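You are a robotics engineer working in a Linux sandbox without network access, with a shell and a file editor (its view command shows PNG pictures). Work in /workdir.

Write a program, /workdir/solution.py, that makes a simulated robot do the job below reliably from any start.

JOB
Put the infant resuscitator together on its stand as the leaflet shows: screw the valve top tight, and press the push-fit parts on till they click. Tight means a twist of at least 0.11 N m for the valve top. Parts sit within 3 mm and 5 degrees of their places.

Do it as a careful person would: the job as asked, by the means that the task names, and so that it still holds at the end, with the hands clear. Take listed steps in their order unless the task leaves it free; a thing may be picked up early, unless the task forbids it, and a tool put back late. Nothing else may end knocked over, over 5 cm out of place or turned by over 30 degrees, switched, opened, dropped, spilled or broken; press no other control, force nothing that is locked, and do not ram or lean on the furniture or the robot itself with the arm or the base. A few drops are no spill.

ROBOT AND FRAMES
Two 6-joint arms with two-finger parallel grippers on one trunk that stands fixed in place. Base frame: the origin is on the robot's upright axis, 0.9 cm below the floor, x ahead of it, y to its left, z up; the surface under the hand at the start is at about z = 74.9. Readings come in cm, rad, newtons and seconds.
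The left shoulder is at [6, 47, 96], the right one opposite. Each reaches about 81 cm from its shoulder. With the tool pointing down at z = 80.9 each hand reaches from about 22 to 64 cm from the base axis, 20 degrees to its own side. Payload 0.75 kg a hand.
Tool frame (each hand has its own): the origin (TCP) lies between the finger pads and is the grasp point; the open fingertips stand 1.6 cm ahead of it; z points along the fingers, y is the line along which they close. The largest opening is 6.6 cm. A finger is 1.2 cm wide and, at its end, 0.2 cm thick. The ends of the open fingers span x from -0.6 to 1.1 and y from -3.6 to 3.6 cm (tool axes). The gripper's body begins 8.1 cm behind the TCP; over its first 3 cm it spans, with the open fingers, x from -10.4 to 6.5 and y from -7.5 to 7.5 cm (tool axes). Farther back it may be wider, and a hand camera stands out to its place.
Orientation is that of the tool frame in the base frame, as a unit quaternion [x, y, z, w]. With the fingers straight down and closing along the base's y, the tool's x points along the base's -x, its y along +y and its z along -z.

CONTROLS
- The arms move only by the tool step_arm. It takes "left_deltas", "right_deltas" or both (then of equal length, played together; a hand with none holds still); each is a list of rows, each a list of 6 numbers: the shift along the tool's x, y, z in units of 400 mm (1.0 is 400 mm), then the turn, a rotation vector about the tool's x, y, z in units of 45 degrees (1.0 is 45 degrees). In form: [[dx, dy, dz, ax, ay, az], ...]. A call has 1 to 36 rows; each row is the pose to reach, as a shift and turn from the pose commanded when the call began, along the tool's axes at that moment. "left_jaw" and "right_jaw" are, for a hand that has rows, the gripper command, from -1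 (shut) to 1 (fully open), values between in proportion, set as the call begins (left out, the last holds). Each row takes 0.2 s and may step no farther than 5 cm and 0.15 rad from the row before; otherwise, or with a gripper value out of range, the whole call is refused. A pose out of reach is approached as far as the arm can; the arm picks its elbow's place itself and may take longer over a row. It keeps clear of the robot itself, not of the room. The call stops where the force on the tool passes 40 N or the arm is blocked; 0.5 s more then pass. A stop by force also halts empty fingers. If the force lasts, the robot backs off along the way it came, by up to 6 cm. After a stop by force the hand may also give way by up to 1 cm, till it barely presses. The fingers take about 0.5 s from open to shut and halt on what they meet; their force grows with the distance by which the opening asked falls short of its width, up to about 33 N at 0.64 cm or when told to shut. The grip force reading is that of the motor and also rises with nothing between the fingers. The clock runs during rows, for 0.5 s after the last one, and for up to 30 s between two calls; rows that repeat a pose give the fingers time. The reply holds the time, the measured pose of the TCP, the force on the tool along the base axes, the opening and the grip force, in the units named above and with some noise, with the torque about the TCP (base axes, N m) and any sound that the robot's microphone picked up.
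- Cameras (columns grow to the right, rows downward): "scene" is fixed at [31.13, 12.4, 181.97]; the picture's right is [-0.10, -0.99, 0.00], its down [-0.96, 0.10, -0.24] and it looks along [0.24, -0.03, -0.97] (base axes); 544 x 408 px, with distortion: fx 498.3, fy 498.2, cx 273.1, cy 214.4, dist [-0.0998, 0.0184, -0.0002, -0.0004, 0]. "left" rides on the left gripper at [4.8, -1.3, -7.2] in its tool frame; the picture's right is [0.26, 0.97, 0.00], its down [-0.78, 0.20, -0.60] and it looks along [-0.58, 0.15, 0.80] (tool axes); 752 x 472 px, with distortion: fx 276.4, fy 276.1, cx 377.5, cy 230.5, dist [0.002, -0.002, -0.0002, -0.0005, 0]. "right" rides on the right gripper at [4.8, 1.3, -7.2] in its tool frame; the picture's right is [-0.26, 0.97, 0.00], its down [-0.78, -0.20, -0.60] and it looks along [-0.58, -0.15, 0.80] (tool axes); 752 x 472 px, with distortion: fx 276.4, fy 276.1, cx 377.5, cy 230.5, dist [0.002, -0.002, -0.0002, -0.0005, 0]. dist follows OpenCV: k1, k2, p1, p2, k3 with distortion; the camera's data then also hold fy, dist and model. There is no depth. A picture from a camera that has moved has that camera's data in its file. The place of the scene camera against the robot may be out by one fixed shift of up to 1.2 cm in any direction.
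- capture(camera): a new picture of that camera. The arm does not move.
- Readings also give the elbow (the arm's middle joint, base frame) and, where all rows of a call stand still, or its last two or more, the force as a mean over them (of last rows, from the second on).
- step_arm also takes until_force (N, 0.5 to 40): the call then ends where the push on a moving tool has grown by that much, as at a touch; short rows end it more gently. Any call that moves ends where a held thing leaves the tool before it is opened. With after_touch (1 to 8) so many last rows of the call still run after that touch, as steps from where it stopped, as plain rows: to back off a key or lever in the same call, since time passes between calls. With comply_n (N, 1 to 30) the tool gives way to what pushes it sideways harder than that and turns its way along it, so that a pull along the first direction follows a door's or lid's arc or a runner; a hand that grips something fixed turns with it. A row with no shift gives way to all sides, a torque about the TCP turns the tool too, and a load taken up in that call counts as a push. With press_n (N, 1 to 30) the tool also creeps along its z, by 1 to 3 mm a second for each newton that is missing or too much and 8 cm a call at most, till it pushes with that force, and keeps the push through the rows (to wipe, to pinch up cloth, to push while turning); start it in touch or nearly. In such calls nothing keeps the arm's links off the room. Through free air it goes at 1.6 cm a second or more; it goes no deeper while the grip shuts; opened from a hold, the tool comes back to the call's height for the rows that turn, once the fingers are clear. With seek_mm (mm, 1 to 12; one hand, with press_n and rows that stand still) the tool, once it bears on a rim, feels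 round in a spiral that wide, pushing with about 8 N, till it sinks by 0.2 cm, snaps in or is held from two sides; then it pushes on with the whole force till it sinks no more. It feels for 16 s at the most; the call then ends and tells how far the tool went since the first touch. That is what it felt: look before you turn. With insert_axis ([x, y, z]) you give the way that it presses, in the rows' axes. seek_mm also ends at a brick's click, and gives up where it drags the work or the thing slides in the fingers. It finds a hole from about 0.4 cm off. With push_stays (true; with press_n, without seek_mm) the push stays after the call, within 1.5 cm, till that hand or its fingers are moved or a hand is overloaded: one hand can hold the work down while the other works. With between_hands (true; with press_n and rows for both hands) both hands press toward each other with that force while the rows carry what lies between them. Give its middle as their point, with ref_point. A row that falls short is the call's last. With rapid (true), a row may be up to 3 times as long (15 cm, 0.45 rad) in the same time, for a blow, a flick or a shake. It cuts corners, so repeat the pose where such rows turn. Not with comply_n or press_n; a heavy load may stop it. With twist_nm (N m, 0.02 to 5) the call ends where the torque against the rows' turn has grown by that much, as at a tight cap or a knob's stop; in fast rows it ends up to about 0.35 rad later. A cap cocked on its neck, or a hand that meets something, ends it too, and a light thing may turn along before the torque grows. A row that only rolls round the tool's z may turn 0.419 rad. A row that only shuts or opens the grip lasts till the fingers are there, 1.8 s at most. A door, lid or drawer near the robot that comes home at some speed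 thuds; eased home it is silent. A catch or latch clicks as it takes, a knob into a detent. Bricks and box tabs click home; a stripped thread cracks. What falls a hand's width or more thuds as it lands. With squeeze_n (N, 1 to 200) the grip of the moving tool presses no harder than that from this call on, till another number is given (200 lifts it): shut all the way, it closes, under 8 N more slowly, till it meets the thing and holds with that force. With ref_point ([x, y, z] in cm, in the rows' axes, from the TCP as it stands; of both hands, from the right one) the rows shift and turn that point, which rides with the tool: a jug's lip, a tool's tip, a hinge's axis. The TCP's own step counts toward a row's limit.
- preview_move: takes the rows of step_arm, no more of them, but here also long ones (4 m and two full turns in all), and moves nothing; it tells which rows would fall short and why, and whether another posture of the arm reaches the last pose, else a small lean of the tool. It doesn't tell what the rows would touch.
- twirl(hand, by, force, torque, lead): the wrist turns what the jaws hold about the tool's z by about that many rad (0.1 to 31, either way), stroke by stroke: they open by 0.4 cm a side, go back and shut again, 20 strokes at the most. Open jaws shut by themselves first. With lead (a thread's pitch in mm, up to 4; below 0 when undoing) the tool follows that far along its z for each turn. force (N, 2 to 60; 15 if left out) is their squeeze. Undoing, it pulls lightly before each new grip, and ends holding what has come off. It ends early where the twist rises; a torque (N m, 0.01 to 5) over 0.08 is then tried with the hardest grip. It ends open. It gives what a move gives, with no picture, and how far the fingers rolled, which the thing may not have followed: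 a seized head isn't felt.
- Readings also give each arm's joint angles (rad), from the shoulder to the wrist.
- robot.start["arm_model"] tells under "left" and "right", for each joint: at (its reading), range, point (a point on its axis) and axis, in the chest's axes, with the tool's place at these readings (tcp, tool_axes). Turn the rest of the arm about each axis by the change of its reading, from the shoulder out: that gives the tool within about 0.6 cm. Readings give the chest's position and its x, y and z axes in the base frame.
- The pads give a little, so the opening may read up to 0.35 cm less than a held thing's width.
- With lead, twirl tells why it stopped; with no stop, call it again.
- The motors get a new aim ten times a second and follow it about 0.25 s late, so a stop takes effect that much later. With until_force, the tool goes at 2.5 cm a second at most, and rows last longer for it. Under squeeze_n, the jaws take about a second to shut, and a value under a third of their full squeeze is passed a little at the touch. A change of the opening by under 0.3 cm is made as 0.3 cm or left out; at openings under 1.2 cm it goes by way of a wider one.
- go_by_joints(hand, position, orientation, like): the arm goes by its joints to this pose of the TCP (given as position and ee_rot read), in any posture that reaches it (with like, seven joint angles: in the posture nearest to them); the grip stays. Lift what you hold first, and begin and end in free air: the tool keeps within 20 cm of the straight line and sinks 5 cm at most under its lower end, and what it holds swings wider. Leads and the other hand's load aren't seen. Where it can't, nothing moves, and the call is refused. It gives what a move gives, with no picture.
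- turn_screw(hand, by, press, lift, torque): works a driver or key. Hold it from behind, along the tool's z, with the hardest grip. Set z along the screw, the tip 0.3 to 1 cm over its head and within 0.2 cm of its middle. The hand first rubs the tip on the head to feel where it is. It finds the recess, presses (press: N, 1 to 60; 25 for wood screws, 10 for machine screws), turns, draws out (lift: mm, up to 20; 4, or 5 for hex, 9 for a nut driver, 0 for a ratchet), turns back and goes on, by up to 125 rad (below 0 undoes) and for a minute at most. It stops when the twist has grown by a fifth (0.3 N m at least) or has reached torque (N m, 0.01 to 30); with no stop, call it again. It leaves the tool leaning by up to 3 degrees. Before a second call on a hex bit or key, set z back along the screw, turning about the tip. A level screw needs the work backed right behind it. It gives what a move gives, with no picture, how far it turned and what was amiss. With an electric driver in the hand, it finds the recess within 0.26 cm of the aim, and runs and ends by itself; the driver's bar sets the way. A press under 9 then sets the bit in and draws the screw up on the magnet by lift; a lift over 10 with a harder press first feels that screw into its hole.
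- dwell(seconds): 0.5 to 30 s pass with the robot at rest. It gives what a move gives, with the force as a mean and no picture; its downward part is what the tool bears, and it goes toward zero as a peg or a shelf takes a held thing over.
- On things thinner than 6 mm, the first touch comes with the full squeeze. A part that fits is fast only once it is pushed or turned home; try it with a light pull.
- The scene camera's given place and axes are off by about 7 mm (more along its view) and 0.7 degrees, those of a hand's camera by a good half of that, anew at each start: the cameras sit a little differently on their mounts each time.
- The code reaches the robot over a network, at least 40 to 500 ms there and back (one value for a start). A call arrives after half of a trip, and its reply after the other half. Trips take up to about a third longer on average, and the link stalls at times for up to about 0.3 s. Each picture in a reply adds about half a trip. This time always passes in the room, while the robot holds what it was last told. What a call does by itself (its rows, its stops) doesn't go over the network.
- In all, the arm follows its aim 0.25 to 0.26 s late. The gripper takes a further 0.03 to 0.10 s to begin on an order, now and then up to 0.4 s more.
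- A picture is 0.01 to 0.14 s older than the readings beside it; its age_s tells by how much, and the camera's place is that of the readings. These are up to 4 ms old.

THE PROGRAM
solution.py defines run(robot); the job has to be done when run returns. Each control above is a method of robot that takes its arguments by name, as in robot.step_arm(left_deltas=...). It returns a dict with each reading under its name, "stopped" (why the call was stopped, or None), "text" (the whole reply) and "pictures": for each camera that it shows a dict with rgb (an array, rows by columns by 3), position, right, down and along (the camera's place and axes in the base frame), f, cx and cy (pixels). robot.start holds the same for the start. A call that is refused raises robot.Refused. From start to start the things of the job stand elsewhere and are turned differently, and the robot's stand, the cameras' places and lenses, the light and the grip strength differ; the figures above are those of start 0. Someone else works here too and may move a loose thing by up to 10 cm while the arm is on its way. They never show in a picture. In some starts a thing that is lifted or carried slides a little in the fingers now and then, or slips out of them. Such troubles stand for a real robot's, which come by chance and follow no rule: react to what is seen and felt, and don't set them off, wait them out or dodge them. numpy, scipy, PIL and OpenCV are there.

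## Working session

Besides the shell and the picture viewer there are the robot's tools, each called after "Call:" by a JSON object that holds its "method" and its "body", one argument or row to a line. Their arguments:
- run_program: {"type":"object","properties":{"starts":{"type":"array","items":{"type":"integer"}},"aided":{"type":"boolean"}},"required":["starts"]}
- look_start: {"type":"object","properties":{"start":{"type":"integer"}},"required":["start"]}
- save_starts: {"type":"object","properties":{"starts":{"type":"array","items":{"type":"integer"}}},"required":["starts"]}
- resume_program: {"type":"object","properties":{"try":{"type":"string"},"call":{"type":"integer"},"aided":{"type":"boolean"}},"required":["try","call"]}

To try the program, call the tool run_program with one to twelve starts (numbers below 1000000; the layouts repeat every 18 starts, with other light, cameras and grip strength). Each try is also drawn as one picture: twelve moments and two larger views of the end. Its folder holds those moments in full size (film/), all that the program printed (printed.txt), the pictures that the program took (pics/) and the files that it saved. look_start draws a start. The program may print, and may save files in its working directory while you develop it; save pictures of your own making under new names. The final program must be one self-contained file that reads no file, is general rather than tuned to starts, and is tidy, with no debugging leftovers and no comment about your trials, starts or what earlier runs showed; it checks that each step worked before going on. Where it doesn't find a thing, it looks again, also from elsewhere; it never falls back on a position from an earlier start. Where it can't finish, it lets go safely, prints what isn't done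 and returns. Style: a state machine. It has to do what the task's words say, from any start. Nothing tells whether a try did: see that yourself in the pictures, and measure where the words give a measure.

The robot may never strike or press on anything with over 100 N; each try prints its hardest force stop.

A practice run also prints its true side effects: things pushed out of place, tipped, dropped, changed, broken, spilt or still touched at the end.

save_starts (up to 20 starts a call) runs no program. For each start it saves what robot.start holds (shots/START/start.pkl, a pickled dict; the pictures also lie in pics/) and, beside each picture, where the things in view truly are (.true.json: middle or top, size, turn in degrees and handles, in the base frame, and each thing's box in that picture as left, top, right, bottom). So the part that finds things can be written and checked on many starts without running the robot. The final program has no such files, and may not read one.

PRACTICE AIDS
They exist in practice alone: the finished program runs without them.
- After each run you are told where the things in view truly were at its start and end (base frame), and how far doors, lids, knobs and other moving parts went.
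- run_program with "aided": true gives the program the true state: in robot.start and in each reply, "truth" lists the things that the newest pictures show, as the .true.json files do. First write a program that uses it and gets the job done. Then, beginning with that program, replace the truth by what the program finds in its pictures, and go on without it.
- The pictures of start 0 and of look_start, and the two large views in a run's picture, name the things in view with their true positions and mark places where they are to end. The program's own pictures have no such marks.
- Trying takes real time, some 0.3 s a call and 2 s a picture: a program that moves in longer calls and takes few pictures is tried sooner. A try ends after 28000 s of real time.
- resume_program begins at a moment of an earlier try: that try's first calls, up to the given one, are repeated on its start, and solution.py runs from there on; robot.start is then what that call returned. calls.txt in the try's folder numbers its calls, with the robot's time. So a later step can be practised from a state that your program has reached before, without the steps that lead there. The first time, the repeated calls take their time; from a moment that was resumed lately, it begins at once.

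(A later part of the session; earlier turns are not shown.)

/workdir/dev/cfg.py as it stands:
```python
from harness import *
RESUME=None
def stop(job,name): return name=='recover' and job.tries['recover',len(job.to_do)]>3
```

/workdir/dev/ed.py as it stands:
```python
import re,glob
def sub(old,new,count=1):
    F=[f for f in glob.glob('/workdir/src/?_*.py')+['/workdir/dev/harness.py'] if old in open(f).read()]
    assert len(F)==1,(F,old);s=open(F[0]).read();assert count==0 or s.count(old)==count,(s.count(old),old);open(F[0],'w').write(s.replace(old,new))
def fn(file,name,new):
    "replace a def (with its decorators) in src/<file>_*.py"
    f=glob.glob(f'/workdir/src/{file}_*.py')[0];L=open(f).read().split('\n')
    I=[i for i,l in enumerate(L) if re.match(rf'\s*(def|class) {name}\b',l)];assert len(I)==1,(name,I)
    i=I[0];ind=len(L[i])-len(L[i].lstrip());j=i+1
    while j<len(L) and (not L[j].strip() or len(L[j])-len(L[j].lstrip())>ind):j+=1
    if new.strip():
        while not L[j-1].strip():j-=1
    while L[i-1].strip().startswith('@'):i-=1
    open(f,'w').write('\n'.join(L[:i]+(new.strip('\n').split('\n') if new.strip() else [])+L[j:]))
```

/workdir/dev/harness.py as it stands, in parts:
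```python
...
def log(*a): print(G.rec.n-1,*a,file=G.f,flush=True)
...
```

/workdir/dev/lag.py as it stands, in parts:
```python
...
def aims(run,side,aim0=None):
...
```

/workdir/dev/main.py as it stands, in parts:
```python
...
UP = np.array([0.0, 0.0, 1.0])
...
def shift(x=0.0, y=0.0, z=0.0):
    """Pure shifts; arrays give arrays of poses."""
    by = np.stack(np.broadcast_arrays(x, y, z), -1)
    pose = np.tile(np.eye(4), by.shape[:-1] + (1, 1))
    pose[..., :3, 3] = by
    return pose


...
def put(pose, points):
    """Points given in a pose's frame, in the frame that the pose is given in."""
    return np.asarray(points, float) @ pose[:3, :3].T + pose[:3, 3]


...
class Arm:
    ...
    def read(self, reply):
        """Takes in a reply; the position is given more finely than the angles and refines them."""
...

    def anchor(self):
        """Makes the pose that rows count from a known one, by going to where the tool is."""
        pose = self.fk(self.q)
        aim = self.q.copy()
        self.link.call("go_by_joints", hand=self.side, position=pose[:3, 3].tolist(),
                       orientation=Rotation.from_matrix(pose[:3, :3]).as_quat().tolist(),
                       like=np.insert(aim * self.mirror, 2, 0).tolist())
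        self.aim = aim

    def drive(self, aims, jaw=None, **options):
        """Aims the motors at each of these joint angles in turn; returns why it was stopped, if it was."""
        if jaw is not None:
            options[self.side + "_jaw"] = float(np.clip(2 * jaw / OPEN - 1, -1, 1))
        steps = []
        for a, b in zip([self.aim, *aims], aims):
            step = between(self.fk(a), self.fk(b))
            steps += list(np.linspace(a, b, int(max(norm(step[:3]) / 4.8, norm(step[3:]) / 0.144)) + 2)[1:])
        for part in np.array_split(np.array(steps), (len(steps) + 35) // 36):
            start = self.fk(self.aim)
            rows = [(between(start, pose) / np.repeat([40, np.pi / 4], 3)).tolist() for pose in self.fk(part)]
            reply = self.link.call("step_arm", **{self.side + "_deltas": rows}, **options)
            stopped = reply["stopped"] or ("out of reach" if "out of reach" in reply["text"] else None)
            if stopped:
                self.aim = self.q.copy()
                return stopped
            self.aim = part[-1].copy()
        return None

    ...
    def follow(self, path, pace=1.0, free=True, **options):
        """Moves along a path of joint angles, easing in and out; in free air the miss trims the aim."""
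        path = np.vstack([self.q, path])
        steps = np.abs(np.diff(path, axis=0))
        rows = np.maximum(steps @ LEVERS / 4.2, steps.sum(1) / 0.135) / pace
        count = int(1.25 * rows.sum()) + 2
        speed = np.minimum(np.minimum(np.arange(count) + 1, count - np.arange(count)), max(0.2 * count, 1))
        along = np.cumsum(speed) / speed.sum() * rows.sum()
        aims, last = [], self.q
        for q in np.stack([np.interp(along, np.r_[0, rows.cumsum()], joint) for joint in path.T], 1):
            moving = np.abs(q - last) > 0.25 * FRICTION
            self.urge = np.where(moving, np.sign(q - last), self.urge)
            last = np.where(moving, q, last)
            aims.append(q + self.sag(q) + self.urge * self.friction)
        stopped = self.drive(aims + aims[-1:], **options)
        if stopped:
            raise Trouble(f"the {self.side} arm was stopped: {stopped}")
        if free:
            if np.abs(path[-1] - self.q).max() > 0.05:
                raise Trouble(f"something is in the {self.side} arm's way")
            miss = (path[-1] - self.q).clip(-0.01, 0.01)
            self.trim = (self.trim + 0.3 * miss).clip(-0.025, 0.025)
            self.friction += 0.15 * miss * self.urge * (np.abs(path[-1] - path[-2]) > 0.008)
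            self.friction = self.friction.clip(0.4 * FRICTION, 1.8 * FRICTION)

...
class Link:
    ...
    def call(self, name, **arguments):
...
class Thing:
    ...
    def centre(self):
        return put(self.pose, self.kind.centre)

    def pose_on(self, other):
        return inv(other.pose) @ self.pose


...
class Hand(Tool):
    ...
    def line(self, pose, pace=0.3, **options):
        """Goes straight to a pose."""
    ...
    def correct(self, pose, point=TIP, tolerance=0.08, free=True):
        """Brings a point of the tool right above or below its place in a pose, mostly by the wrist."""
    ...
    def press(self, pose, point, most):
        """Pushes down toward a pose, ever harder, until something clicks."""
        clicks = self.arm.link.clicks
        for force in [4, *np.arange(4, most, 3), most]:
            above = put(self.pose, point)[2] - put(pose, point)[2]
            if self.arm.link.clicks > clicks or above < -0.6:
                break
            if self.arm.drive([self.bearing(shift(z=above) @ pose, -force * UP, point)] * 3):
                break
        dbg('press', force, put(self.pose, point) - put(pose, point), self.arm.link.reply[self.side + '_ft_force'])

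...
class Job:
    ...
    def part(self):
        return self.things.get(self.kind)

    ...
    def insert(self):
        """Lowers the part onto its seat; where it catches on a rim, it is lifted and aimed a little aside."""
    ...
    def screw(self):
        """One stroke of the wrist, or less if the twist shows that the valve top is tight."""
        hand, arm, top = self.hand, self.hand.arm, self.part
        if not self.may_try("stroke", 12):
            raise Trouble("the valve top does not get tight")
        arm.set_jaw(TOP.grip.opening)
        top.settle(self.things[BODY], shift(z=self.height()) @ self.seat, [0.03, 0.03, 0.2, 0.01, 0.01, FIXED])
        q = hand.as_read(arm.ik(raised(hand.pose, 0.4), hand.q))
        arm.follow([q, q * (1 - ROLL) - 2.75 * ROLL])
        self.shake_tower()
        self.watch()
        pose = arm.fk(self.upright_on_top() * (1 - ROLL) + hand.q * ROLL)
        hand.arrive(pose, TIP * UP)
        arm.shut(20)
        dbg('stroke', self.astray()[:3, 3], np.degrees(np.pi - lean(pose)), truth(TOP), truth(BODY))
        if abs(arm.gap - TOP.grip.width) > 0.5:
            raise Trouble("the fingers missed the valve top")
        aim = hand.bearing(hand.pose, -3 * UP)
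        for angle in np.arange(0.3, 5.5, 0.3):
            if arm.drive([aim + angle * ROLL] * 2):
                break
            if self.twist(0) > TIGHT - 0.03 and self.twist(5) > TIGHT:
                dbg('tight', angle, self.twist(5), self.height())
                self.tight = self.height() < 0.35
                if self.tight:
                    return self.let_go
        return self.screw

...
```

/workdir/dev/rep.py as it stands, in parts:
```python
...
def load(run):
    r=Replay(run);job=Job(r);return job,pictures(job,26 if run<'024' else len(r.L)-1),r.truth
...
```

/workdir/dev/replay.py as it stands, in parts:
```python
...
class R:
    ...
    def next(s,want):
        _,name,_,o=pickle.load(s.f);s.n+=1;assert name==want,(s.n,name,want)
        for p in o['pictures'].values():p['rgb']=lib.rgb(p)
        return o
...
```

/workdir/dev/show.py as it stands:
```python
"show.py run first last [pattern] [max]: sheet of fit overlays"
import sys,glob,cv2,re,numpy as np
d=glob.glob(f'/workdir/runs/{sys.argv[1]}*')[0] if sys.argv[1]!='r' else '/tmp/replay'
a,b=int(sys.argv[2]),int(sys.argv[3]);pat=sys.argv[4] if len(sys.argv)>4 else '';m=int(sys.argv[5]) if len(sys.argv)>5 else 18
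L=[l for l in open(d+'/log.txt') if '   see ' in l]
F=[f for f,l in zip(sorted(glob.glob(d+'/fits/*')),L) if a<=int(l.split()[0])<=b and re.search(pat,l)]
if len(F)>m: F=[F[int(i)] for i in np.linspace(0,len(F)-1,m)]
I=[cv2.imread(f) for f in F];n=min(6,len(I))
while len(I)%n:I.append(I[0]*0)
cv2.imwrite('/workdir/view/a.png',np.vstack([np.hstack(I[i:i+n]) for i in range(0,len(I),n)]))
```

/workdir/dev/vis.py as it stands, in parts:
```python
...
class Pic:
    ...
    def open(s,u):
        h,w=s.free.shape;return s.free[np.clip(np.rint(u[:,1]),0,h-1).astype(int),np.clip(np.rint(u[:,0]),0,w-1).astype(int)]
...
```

```bash
cd /workdir; cat > /tmp/e.py <<'EOF'
import sys;sys.path.insert(0,'/workdir/dev')
from ed import *
fn('c','anchor','''    def anchor(self):
        """Makes the pose that rows count from a known one, by going to where the tool is."""
        self.aim, self.trim, self.urge = self.q.copy(), np.zeros(6), np.zeros(6)
        aim = self.q + self.sag(self.q)
        pose = self.fk(aim)
        self.link.call("go_by_joints", hand=self.side, position=pose[:3, 3].tolist(),
                       orientation=Rotation.from_matrix(pose[:3, :3]).as_quat().tolist(),
                       like=np.insert(aim * self.mirror, 2, 0).tolist())
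        self.aim = aim
''')
sub('''            if stopped:
                self.aim = self.q.copy()
                return stopped''','''            if stopped:
                self.anchor()
                return stopped''')
sub('''        aims, last = [], self.q
''','''        aims, last, keen = [], self.q, np.full(6, 0.5)
''')
sub('''            last = np.where(moving, q, last)
            aims.append(q + self.sag(q) + self.urge * self.friction)''','''            last, keen = np.where(moving, q, last), np.maximum(keen, moving)
            aims.append(q + self.sag(q) + keen * self.urge * self.friction)''')
fn('f','arrive','''    def above(self, pose, point=TIP):
        """How far a point of the tool is above its place in a pose."""
        return put(self.pose, point)[2] - put(pose, point)[2]

    def arrive(self, pose, point=TIP):
        """Goes to a pose close by, in as many steps as it takes for a point of the tool to be there."""
        for short in (0.1, 0, 0, 0, 0):
            self.line(shift(z=short) @ pose, 0.15)
            self.correct(pose, point)
            if abs(self.above(pose, point)) < 0.14:
                break
''')
sub("above = put(self.pose, point)[2] - put(pose, point)[2]","above = self.above(pose, point)")
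sub('''        hand.arrive(pose, TIP * UP)
''','''        hand.arrive(pose, TIP * UP)
        if abs(hand.above(pose)) > 0.35:
            return self.screw
''')
EOF
python /tmp/e.py; awk '/STATE approach exhaust/{p=1} p' runs/029_start50/log.txt | grep -vE "see .* (bag|intake|lip|stand|valve body|tray)" | cut -c1-190 | head -48;  python dev/show.py 029_start50 590 700 diverter 12
```

```text
582 STATE approach exhaust diverter t 1167 cpu 94
585    see right exhaust diverter q 0.84 sh 1.00 d 20 moved [0.05 0.07 0.  ] err [0.11 0.31 0.06] tilt 0.0/0
585 STATE pick exhaust diverter t 1179 cpu 94
585    dbg hold right 1.44 30.0 0.0 [ 0.78  0.79  1.43 -0.66  0.72  1.41]
587    see right exhaust diverter q 0.70 sh 1.00 d 14 moved [-0.04 -0.02  0.  ] err [0.06 0.28 0.06] tilt 0.0/0
588    line right miss [-0.2  -0.1  -0.13] q [ 0.79  0.74  1.43 -0.64  0.76  1.39] dq [ 2.5 -0.9  6.9 -4.7  1.6  7.3] lean 30
589    see right exhaust diverter q 0.67 sh 1.00 d 11 moved [-0.01 -0.02 -0.  ] err [0.05 0.26 0.06] tilt 0.0/0
591    line right miss [0.2  0.16 0.28] q [ 0.78  0.78  1.42 -0.66  0.73  1.41] dq [ -1.1  -1.9  -6.6   3.   -0.2 -11.2] lean 30
592    line right miss [-0.04 -0.03 -0.06] q [ 0.78  0.78  1.43 -0.66  0.72  1.41] dq [-1.4 -1.5  4.5  2.2 -5.9 -4.1] lean 30
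593    jaw right (0, 6) gap 4.52 force 5.1
594    jaw right (0, 200.0) gap 3.8 force 32.9
595    line right miss [-0.17  0.1  -0.19] q [ 0.8   0.69  1.42 -0.6   0.81  1.34] dq [ 3.4  3.7 -1.1  2.2  2.7  4.1] lean 30
596    see right exhaust diverter q 0.32 sh 0.79 d 10 moved [0. 0. 0.] err [-0.94  0.49 -0.13] tilt 0.2/7
597    see right exhaust diverter q 0.57 sh 0.78 d 11 moved [ 0.71 -0.1   0.58] err [-0.23  0.39  0.44] tilt 3.5/7
597 STATE carry exhaust diverter t 1206 cpu 96
599 STATE align exhaust diverter t 1221 cpu 96
600    see right exhaust diverter q 0.69 sh 0.77 d 11 moved [ 0.    0.01 -0.13] err [-0.43  0.01  0.35] tilt 5.5/5
601    see left valve top q 0.66 sh 0.83 d 20 moved [ 0.03  0.08 -0.  ] err [-0.08  0.2   0.28] tilt 0.5/0
601    see left membrane ring q 0.82 sh 0.81 d 20 moved [-0.01 -0.   -0.01] err [-0.    0.21  0.24] tilt 0.2/0
602    see left valve top q 0.67 sh 0.82 d 20 moved [0.   0.02 0.  ] err [-0.08  0.2   0.28] tilt 0.4/0
602    see left membrane ring q 0.82 sh 0.81 d 20 moved [-0.   -0.01 -0.  ] err [0.   0.2  0.24] tilt 0.2/0
602    see left exhaust diverter q 0.73 sh 0.88 d 17 moved [ 0.2   0.15 -0.13] err [-0.2   0.06  0.24] tilt 5.0/5
603    see right valve top q 0.56 sh 0.73 d 15 moved [ 0.01 -0.04 -0.02] err [-0.14  0.1   0.27] tilt 0.2/0
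603    see right membrane ring q 0.79 sh 0.78 d 14 moved [-0.01  0.03  0.01] err [-0.07  0.14  0.24] tilt 0.3/0
603    see right exhaust diverter q 0.62 sh 0.79 d 11 moved [-0.01 -0.01 -0.01] err [-0.18  0.05  0.21] tilt 4.7/5
605   !! ['heard: thud', 'stopped in row 28 (right hand): the held thing left the tool; the commanded pose is now the measured one']
605 PRINT align: the right arm was stopped: stopped in row 28 (right hand): the held thing left the tool; the commanded pose is now the measured one
605 STATE recover exhaust diverter t 1236 cpu 97
606   !! ['heard: thud, thud']
609    jaw right (1.5,) gap 1.51 force 0.0
610    line right miss [ 0.09 -0.08  0.09] q [ 0.95  0.25  1.37  0.14  0.91 -0.14] dq [ 0.3  0.1 -4.2 -8.8  4.9  6.3] lean 36
614   !! MOVED exhaust diverter [38.3, 2.4, 101.4] [-24.2, 151.0, 1.6] 180
616 STATE approach exhaust diverter t 1277 cpu 98
616 STATE search exhaust diverter t 1277 cpu 98
639    found tray [42.5  38.5  75.17] tilt 0
639    found tray [ 46.   -23.5   75.18] tilt 0
639    found leaflet [ 82.34 -16.72  83.6 ] tilt 0 true [80.3, -16.8, 88.0] 0
639    dbg guess exhaust diverter 0.46 [ 62.56 -44.04  75.59] 0.0
639    dbg guess face mask 0.82 [ 42.66 -31.89  77.59] 0.0
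639    found face mask [ 42.66 -31.89  77.59] tilt 0 true [42.4, -32.2, 77.5] 0
639    dbg guess pressure limiter 0.88 [ 59.94 -40.86  75.81] 89.76
639    found pressure limiter [ 59.94 -40.86  75.81] tilt 90 true [59.2, -41.3, 75.8] 90
639    see right face mask q 0.80 sh 1.00 d 41 moved [-0.04 -0.07 -0.  ] err [0.23 0.25 0.09] tilt 0.0/0
639    see right face mask q 0.81 sh 1.00 d 43 moved [ 0.02 -0.03  0.  ] err [0.25 0.22 0.09] tilt 0.0/0
639    see right face mask q 0.82 sh 1.00 d 43 moved [-0.02  0.   -0.  ] err [0.23 0.22 0.09] tilt 0.0/0
639    see right face mask q 0.78 sh 1.00 d 46 moved [ 0.01 -0.    0.  ] err [0.24 0.22 0.09] tilt 0.0/0
639    see left face mask q 0.00 sh 0.12 d 66 moved [0. 0. 0.] err [0.24 0.22 0.09] tilt 0.0/0
639    see scene face mask q 0.78 sh 1.00 d 115 moved [ 0.05  0.02 -0.  ] err [0.29 0.24 0.09] tilt 0.0/0
```

View /workdir/view/a.png

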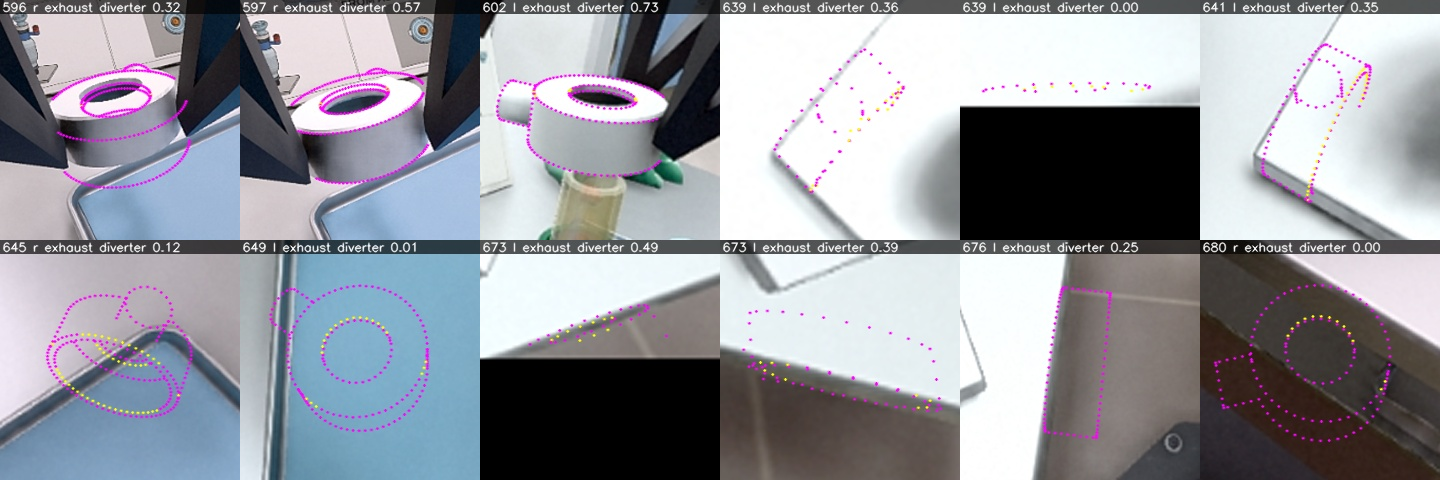

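```bash
cd /workdir; cat > dev/grips.py <<'EOF'
import sys;sys.path.insert(0,'/workdir/dev')
from harness import *
import re
out=collections.defaultdict(list)
for d in sorted(glob.glob(f'/workdir/runs/{sys.argv[1]}*')):
    L=open(d+'/log.txt').read().split('\n')
    for i,l in enumerate(L):
        if 'STATE pick' not in l:continue
        name=l.split('pick ')[1].split(' t ')[0];j=next((k for k in range(i+1,len(L)) if 'STATE' in L[k]),None)
        if j is None:continue
        B='\n'.join(L[i:j]);g=re.findall(r'gap (\S+)',B);h=re.findall(r'dbg hold \S+ \S+ (\S+) (\S+)',B);nx=L[j].split()
        s='%s t%s %s'%(d.split('start')[1],h[-1][0][:-2] if h else '-','>'.join(g))
        if nx[2]=='carry':
            f=glob.glob(d+'/ck/%04d_carry.pkl'%int(nx[0]));job,_,_=pickle.load(open(f[0],'rb'));k=job.kind;P=job.part.pose_on(job.hand)
            c=put(P,UP*(k.centre[2] if k.centre[2]<1 else job.grip.height));s+=' x%.1f z%.1f'%(c[0],c[2])
        else:s+=' '+nx[2]
        out[name].append(s)
for k,v in out.items():
    if len(sys.argv)<3 or any(a in k for a in sys.argv[2:]):print(k,':',' | '.join(v))
EOF
python dev/grips.py 029; python dev/grips.py 026 diverter
```

```text
intake housing : 45 t20  recover | 45 t15 4.29>4.21 x0.2 z1.5 | 46 t5 4.32>4.24 x0.2 z1.6 | 47 t25 4.33>4.25 x0.3 z1.8 | 48 t10 4.32>4.25 x0.3 z1.5 | 49 t35 4.34>4.23 x0.3 z1.9 | 50 t5 4.34>4.24 x0.2 z1.6 | 51 t25 4.3>4.23 x0.3 z1.6 | 52 t20 4.27>4.22 x0.5 z1.7 | 53 t20  recover | 53 t20 4.3>4.22 x0.3 z1.7 | 55 t25 4.33>4.24 x0.4 z1.8 | 58 t20 4.31>4.22 x0.3 z1.8 | 60 t25 4.34>4.24 x0.3 z1.7
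intake disc : 45 t20 0.57>0.43 x0.4 z1.6 | 46 t10 0.6>0.47 x0.2 z1.3 | 47 t25 0.59>0.47 x0.2 z1.6 | 48 t-15 0.58>0.46 x0.2 z1.4 | 49 t30 0.0>0.0 recover | 49 t30 0.56>0.45 x0.3 z1.6 | 50 t15 0.57>0.44 x0.2 z1.5 | 51 t20 0.59>0.45 x0.4 z1.5 | 52 t25 0.56>0.44 x0.3 z1.7 | 53 t15 0.54>0.45 x0.4 z1.7 | 55 t25 1.4>1.11 x0.1 z1.3 | 55 t25 0.55>0.46 x0.1 z1.5 | 58 t15 0.55>0.44 x0.3 z1.3 | 60 t30 0.56>0.46 x0.3 z1.5
bag : 45 t90 5.81>5.16 x0.2 z0.6 | 46 t85 6.01>5.3 x0.1 z0.6 | 47 t-35 5.81>4.99 x0.5 z0.6 | 48 t75 5.86>5.18 x0.3 z0.6 | 49 t45 5.8>4.98 x0.3 z0.5 | 50 t80 5.85>5.07 x0.3 z0.6 | 51 t75 5.77>5.0 x0.3 z0.4 | 52 t85 5.97>5.34 x0.2 z0.8 | 53 t-35 5.79>5.17 x0.4 z0.7 | 55 t95 5.8>5.17 x0.2 z0.7 | 58 t75 5.79>4.99 x0.4 z0.4 | 60 t90 5.96>5.16 x0.3 z1.1
valve body : 45 t20 3.86>3.81 x0.3 z1.5 | 46 t-15 3.9>3.82 x0.0 z1.6 | 47 t15 3.82>3.78 x0.3 z1.6 | 47 t-40 3.86>3.82 x0.2 z1.9 | 48 t-15 3.84>3.77 x0.0 z1.6 | 49 t-45 3.84>3.78 x-0.1 z1.8 | 50 t-20 3.85>3.8 x0.3 z1.6 | 51 t25 3.81>3.78 recover | 51 t25 3.81>3.78 x0.2 z1.7 | 52 t50 3.88>3.77 x0.7 z1.9 | 53 t35 3.86>3.81 x0.6 z1.9 | 55 t0 3.85>3.79 x0.2 z1.4 | 55 t30 3.85>3.78 x0.2 z1.7 | 58 t30 3.85>3.76 x0.2 z1.6 | 60 t30 3.88>3.78 x-0.2 z1.3 | 60 t35 3.84>3.78 x0.2 z1.7
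lip valve : 45 t20 1.32>1.13 x0.4 z1.7 | 46 t25 1.33>1.17 x0.3 z1.8 | 47 t20 1.33>1.13 x0.1 z1.5 | 48 t25 1.32>1.15 x0.2 z1.8 | 49 t20 1.32>1.15 x0.2 z1.8 | 50 t20 1.33>1.12 x-0.0 z1.5 | 51 t15 1.33>1.15 x0.2 z1.7 | 52 t15 1.33>1.12 x0.2 z1.6 | 53 t15 1.31>1.12 x0.3 z1.7 | 55 t-10 1.33>1.14 x0.2 z1.4 | 58 t25 1.39>1.14 x0.5 z1.9 | 60 t15 1.32>1.12 x0.2 z1.7
valve top : 45 t15 4.4>4.35 x0.2 z1.7 | 46 t-30 4.47>4.42 x0.1 z1.8 | 47 t15 4.49>4.41 x0.2 z1.6 | 48 t30 4.46>4.42 x0.4 z1.9 | 49 t15 4.45>4.37 x0.2 z1.7 | 50 t25 4.42>4.34 x0.3 z1.8 | 51 t15 4.48>4.41 x0.3 z1.6 | 52 t15 4.37>4.3 x0.3 z1.7 | 53 t-20 4.42>4.34 x0.1 z1.8 | 55 t-10 4.37>4.3 x0.1 z1.7 | 58 t15 4.42>4.36 x0.3 z1.7 | 60 t15 4.34>4.28 x0.3 z1.6
membrane ring : 45 t-25 0.38>0.38 x-0.0 z1.8 | 46 t30 0.39>0.34 x0.5 z1.7 | 47 t15 0.59>0.55 x0.1 z1.0 | 48 t25 0.38>0.38 x0.5 z1.6 | 49 t20 0.39>0.34 x0.4 z1.6 | 50 t25 0.34>0.29 x0.5 z1.8 | 51 t20 0.35>0.32 x0.4 z1.7 | 52 t20 0.42>0.37 x0.4 z1.6 | 53 t20 0.35>0.3 x0.4 z1.7 | 55 t-20 0.34>0.32 x0.1 z1.8 | 58 t25 0.46>0.42 x0.4 z1.6 | 60 t-25 0.4>0.38 x0.0 z1.7
exhaust diverter : 45 t15 4.37>4.32 x0.1 z1.0 | 46 t25 4.47>4.42 x0.2 z1.5 | 48 t30 4.39>4.34 x0.2 z1.6 | 48 t25 4.39>4.34 x0.1 z1.2 | 49 t25 4.37>4.31 x0.2 z1.5 | 50 t30 4.52>3.8 x-1.0 z1.7 | 51 t20 4.38>4.3 x0.2 z1.3 | 52 t20 4.47>4.4 x0.3 z1.5 | 53 t20 4.35>4.29 x0.1 z1.0 | 55 t0 4.46>4.39 x0.3 z1.1 | 58 t5  recover | 58 t-10 4.44>4.38 x0.3 z0.9 | 60 t20 4.32>4.28 x0.2 z1.3
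face mask : 45 t20 3.73>2.7 x0.3 z1.7 | 46 t30 3.8>2.78 x0.4 z1.7 | 48 t30 3.31>2.59 x0.2 z1.7 | 49 t20 3.5>2.58 x0.5 z1.7 | 51 t20 3.43>2.59 x0.3 z1.9 | 52 t20 3.69>2.69 x0.2 z1.7 | 53 t25 3.66>2.69 x0.2 z2.0 | 55 t10 3.54>2.66 x0.4 z1.6 | 58 t20 3.59>2.66 x0.1 z1.5 | 60 t25 3.4>2.6 x0.3 z1.7
pressure limiter : 45 t85 2.05>1.97 x0.4 z1.4 | 46 t-70 2.05>2.0 x0.2 z1.2 | 48 t85 2.04>1.97 x0.3 z0.9 | 49 t-40 2.04>1.96 x0.3 z1.2 | 51 t90 2.03>1.99 x0.3 z1.2 | 52 t95 2.04>1.97 x0.3 z1.2 | 53 t85 2.03>1.97 x0.2 z1.0 | 55 t75 2.06>1.99 x0.2 z1.2 | 58 t-5 2.75>2.68 x0.5 z1.2 | 58 t85 2.07>1.98 x0.2 z1.2 | 60 t90 2.04>1.98 x0.2 z1.1Traceback (most recent call last):
  File "/workdir/dev/grips.py", line 15, in <module>
    c=put(P,UP*(k.centre[2] if k.centre[2]<1 else job.grip.height));s+=' x%.1f z%.1f'%(c[0],c[2])
                                                  ^^^^^^^^
AttributeError: 'Job' object has no attribute 'grip'
```

```bash
cd /workdir; for s in 49 55; do awk '/STATE pick intake disc/{p=1} p' runs/029_start$s/log.txt | grep -vE "see .* (bag|housing|lip|stand|valve body|tray)" | cut -c1-170 | head -26; echo; done; python dev/show.py 029_start55 140 260 disc 18
```

```text
160 STATE pick intake disc t 450 cpu 58
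160    dbg hold left 2.89 30.0 0.0 [-0.34  0.98  1.11 -0.12  0.53  0.21]
162    see left intake disc q 0.73 sh 1.00 d 15 moved [0.02 0.01 0.  ] err [0.2  0.46 0.05] tilt 0.0/0
163    line left miss [-0.16  0.05 -0.04] q [-0.34  0.94  1.12 -0.11  0.57  0.2 ] dq [-0.5 -1.4  1.2  3.5  8.2 -4.8] lean 30
164    see left intake disc q 0.63 sh 1.00 d 12 moved [-0.03  0.02  0.  ] err [0.18 0.48 0.05] tilt 0.0/0
168    line left miss [0.46 0.02 0.64] q [-0.34  0.98  1.11 -0.13  0.53  0.22] dq [ 2.8 -6.  -5.  -2.6 -6.5  1.2] lean 30
169    line left miss [0.46 0.04 0.73] q [-0.34  0.98  1.11 -0.12  0.53  0.21] dq [ 2.2 -8.  -4.5  3.  -4.8 -9.3] lean 30
170    line left miss [0.45 0.01 0.73] q [-0.34  0.98  1.11 -0.13  0.53  0.21] dq [ 3.2 -7.9 -4.5 -5.2 -4.8 -6.2] lean 30
171    line left miss [0.49 0.03 0.73] q [-0.34  0.98  1.11 -0.12  0.52  0.21] dq [ 2.3 -7.7 -4.5  2.9 -6.8 -5.2] lean 30
176   !! ['stopped in row 1 (left hand): the force on the tool passed its limit at 40 N (the readings are from after the stop); the commanded pose is now the measured one
177    jaw left (0, 6) gap 0.0 force 25.7
178    jaw left (0, 200.0) gap 0.0 force 25.7
179    line left miss [-0.27  0.04  0.53] q [-0.34  0.87  1.11 -0.12  0.67  0.19] dq [ -2.4 -19.   17.9   7.5   0.5   1.6] lean 29
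179 PRINT pick: the intake disc did not come along
179 STATE recover intake disc t 488 cpu 58
188 STATE approach intake disc t 521 cpu 59
188 STATE search intake disc t 521 cpu 59
211    found tray [53.   26.   73.66] tilt 0
211    found tray [ 51.5  -33.5   73.67] tilt 0
211    found leaflet [ 80.89 -30.16  82.1 ] tilt 0 true [78.8, -30.4, 86.5] 0
211    dbg guess intake disc 0.73 [66.59 23.54 73.85] 0.0
211    found intake disc [66.59 23.54 73.85] tilt 0 true [66.6, 23.3, 73.8] 0
211    dbg guess bag 0.85 [58.35 34.15 77.16] 90.15
211    found bag [58.35 34.15 77.16] tilt 90 true [58.3, 34.0, 77.1] 90
211    dbg guess valve body 0.72 [47.37 18.02 76.01] 0.0
211    found valve body [47.37 18.02 76.01] tilt 0 true [48.8, 16.5, 76.0] 0

121 STATE pick intake disc t 331 cpu 58
121    dbg hold left 1.59 25.0 0.0 [-0.77  0.53  1.99  0.62  0.8  -2.23]
123    see left intake disc q 0.81 sh 1.00 d 15 moved [-0.03  0.03  0.02] err [ 0.   -0.01 -0.07] tilt 0.0/0
124    line left miss [-0.03 -0.02 -0.1 ] q [-0.77  0.48  2.    0.6   0.83 -2.19] dq [  0.1  -1.5   7.    4.1 -12.3  -1.5] lean 25
125    see left intake disc q 0.85 sh 1.00 d 12 moved [-0.    0.    0.01] err [-0.   -0.01 -0.06] tilt 0.0/0
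126    line left miss [ 0.04 -0.14  0.07] q [-0.77  0.53  1.99  0.62  0.8  -2.23] dq [-2.1  0.  -3.8 -1.4  2.4  0.1] lean 25
127    line left miss [ 0.08  0.13 -0.07] q [-0.77  0.53  1.99  0.62  0.8  -2.23] dq [ 3.5  2.4 -0.4  2.6 -0.9 -2.8] lean 25
132    jaw left (0, 6) gap 1.4 force 5.0
133    jaw left (0, 200.0) gap 1.11 force 28.5
134    line left miss [ 0.09 -0.24  0.2 ] q [-0.77  0.41  1.99  0.56  0.91 -2.14] dq [-1.2 -1.9 -8.  -7.   5.1  2.7] lean 25
135    see left intake disc q 0.25 sh 0.65 d 10 moved [0. 0. 0.] err [-0.04 -0.12 -0.06] tilt 0.3/0
136    see left intake disc q 0.28 sh 0.41 d 11 moved [0. 0. 0.] err [-0.04 -0.12 -0.06] tilt 0.3/0
137    see left intake disc q 0.38 sh 0.43 d 13 moved [0. 0. 0.] err [-0.04 -0.12 -0.06] tilt 0.3/0
137 STATE carry intake disc t 364 cpu 59
141 STATE align intake disc t 387 cpu 59
142    see left intake disc q 0.27 sh 0.66 d 10 moved [0. 0. 0.] err [-0.02 -0.02  0.01] tilt 1.3/1
143    see left intake disc q 0.26 sh 0.66 d 10 moved [0. 0. 0.] err [-0.02 -0.02  0.01] tilt 1.3/1
144    see left intake disc q 0.30 sh 0.70 d 10 moved [0. 0. 0.] err [-0.02 -0.02  0.01] tilt 1.3/1
146    see right intake disc q 0.80 sh 0.54 d 17 moved [0.01 0.02 0.11] err [-0.03 -0.01  0.18] tilt 8.7/1
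147    see left intake disc q 0.30 sh 0.62 d 10 moved [0. 0. 0.] err [-0.05  0.    0.17] tilt 8.7/1
149    line left miss [-0.08  0.22 -0.55] q [-1.17  0.83  1.13  0.28  0.74 -0.16] dq [-0.2  3.6 10.3  3.7 -6.   4.7] lean 29
150    see right intake disc q 0.47 sh 0.47 d 18 moved [0.09 0.09 0.13] err [0.07 0.03 0.3 ] tilt 1.6/11
151    see left intake disc q 0.28 sh 0.62 d 10 moved [0. 0. 0.] err [0.2  0.17 0.2 ] tilt 1.4/11
151 STATE insert intake disc t 401 cpu 61
154    line left miss [ 0.18 -0.12  0.47] q [-1.18  0.83  1.11  0.29  0.73 -0.18] dq [ 2.  -4.3 -6.1 -1.3  3.   6.5] lean 29
154    dbg lower 1 [-0.   -0.22  1.84] 1.11 4.0
```

View /workdir/view/a.png

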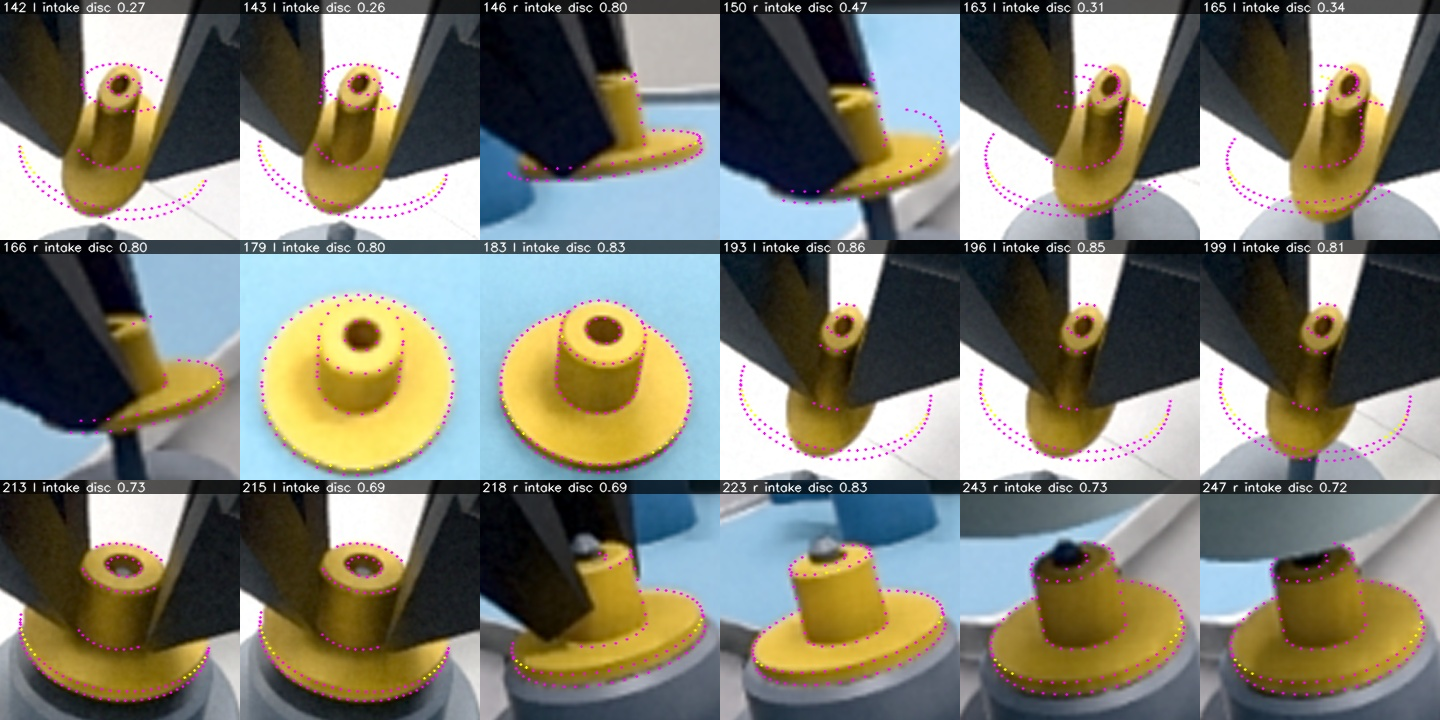

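```bash
cd /workdir; ls; ls src dev; wc -l src/*.py
```

```text
build.py
dev
lg
pics
runs
shots
solution.py
src
start0
view
dev:
__pycache__
all.sh
ba.py
cfg.py
cl.py
col.py
col2.py
dry.py
ed.py
fing.pkl
fing.py
fing2.py
fing3.py
fing4.py
fitshape.py
fm.py
fric.py
ga.py
grips.py
harness.py
hb.py
kinfit.py
kinfit2.py
lag.py
lag2.py
lag3.py
lay
lib.py
lp.py
main.py
mask1.pkl
obs1.pkl
ortho.py
plot.py
q1.py
q2.py
q3.py
q4.py
rep.py
replay.py
seen.py
shapefit.pkl
shapes0.py
show.py
sim.py
sp.py
st.py
surv.py
t1.py
tab.py
vis.py
yaw.py

src:
a_geometry.py
b_parts.py
c_arm.py
d_estimate.py
e_vision.py
f_world.py
g_search.py
h_job.py
   239 src/a_geometry.py
   151 src/b_parts.py
   199 src/c_arm.py
   208 src/d_estimate.py
   252 src/e_vision.py
   393 src/f_world.py
   213 src/g_search.py
   616 src/h_job.py
  2271 total
```

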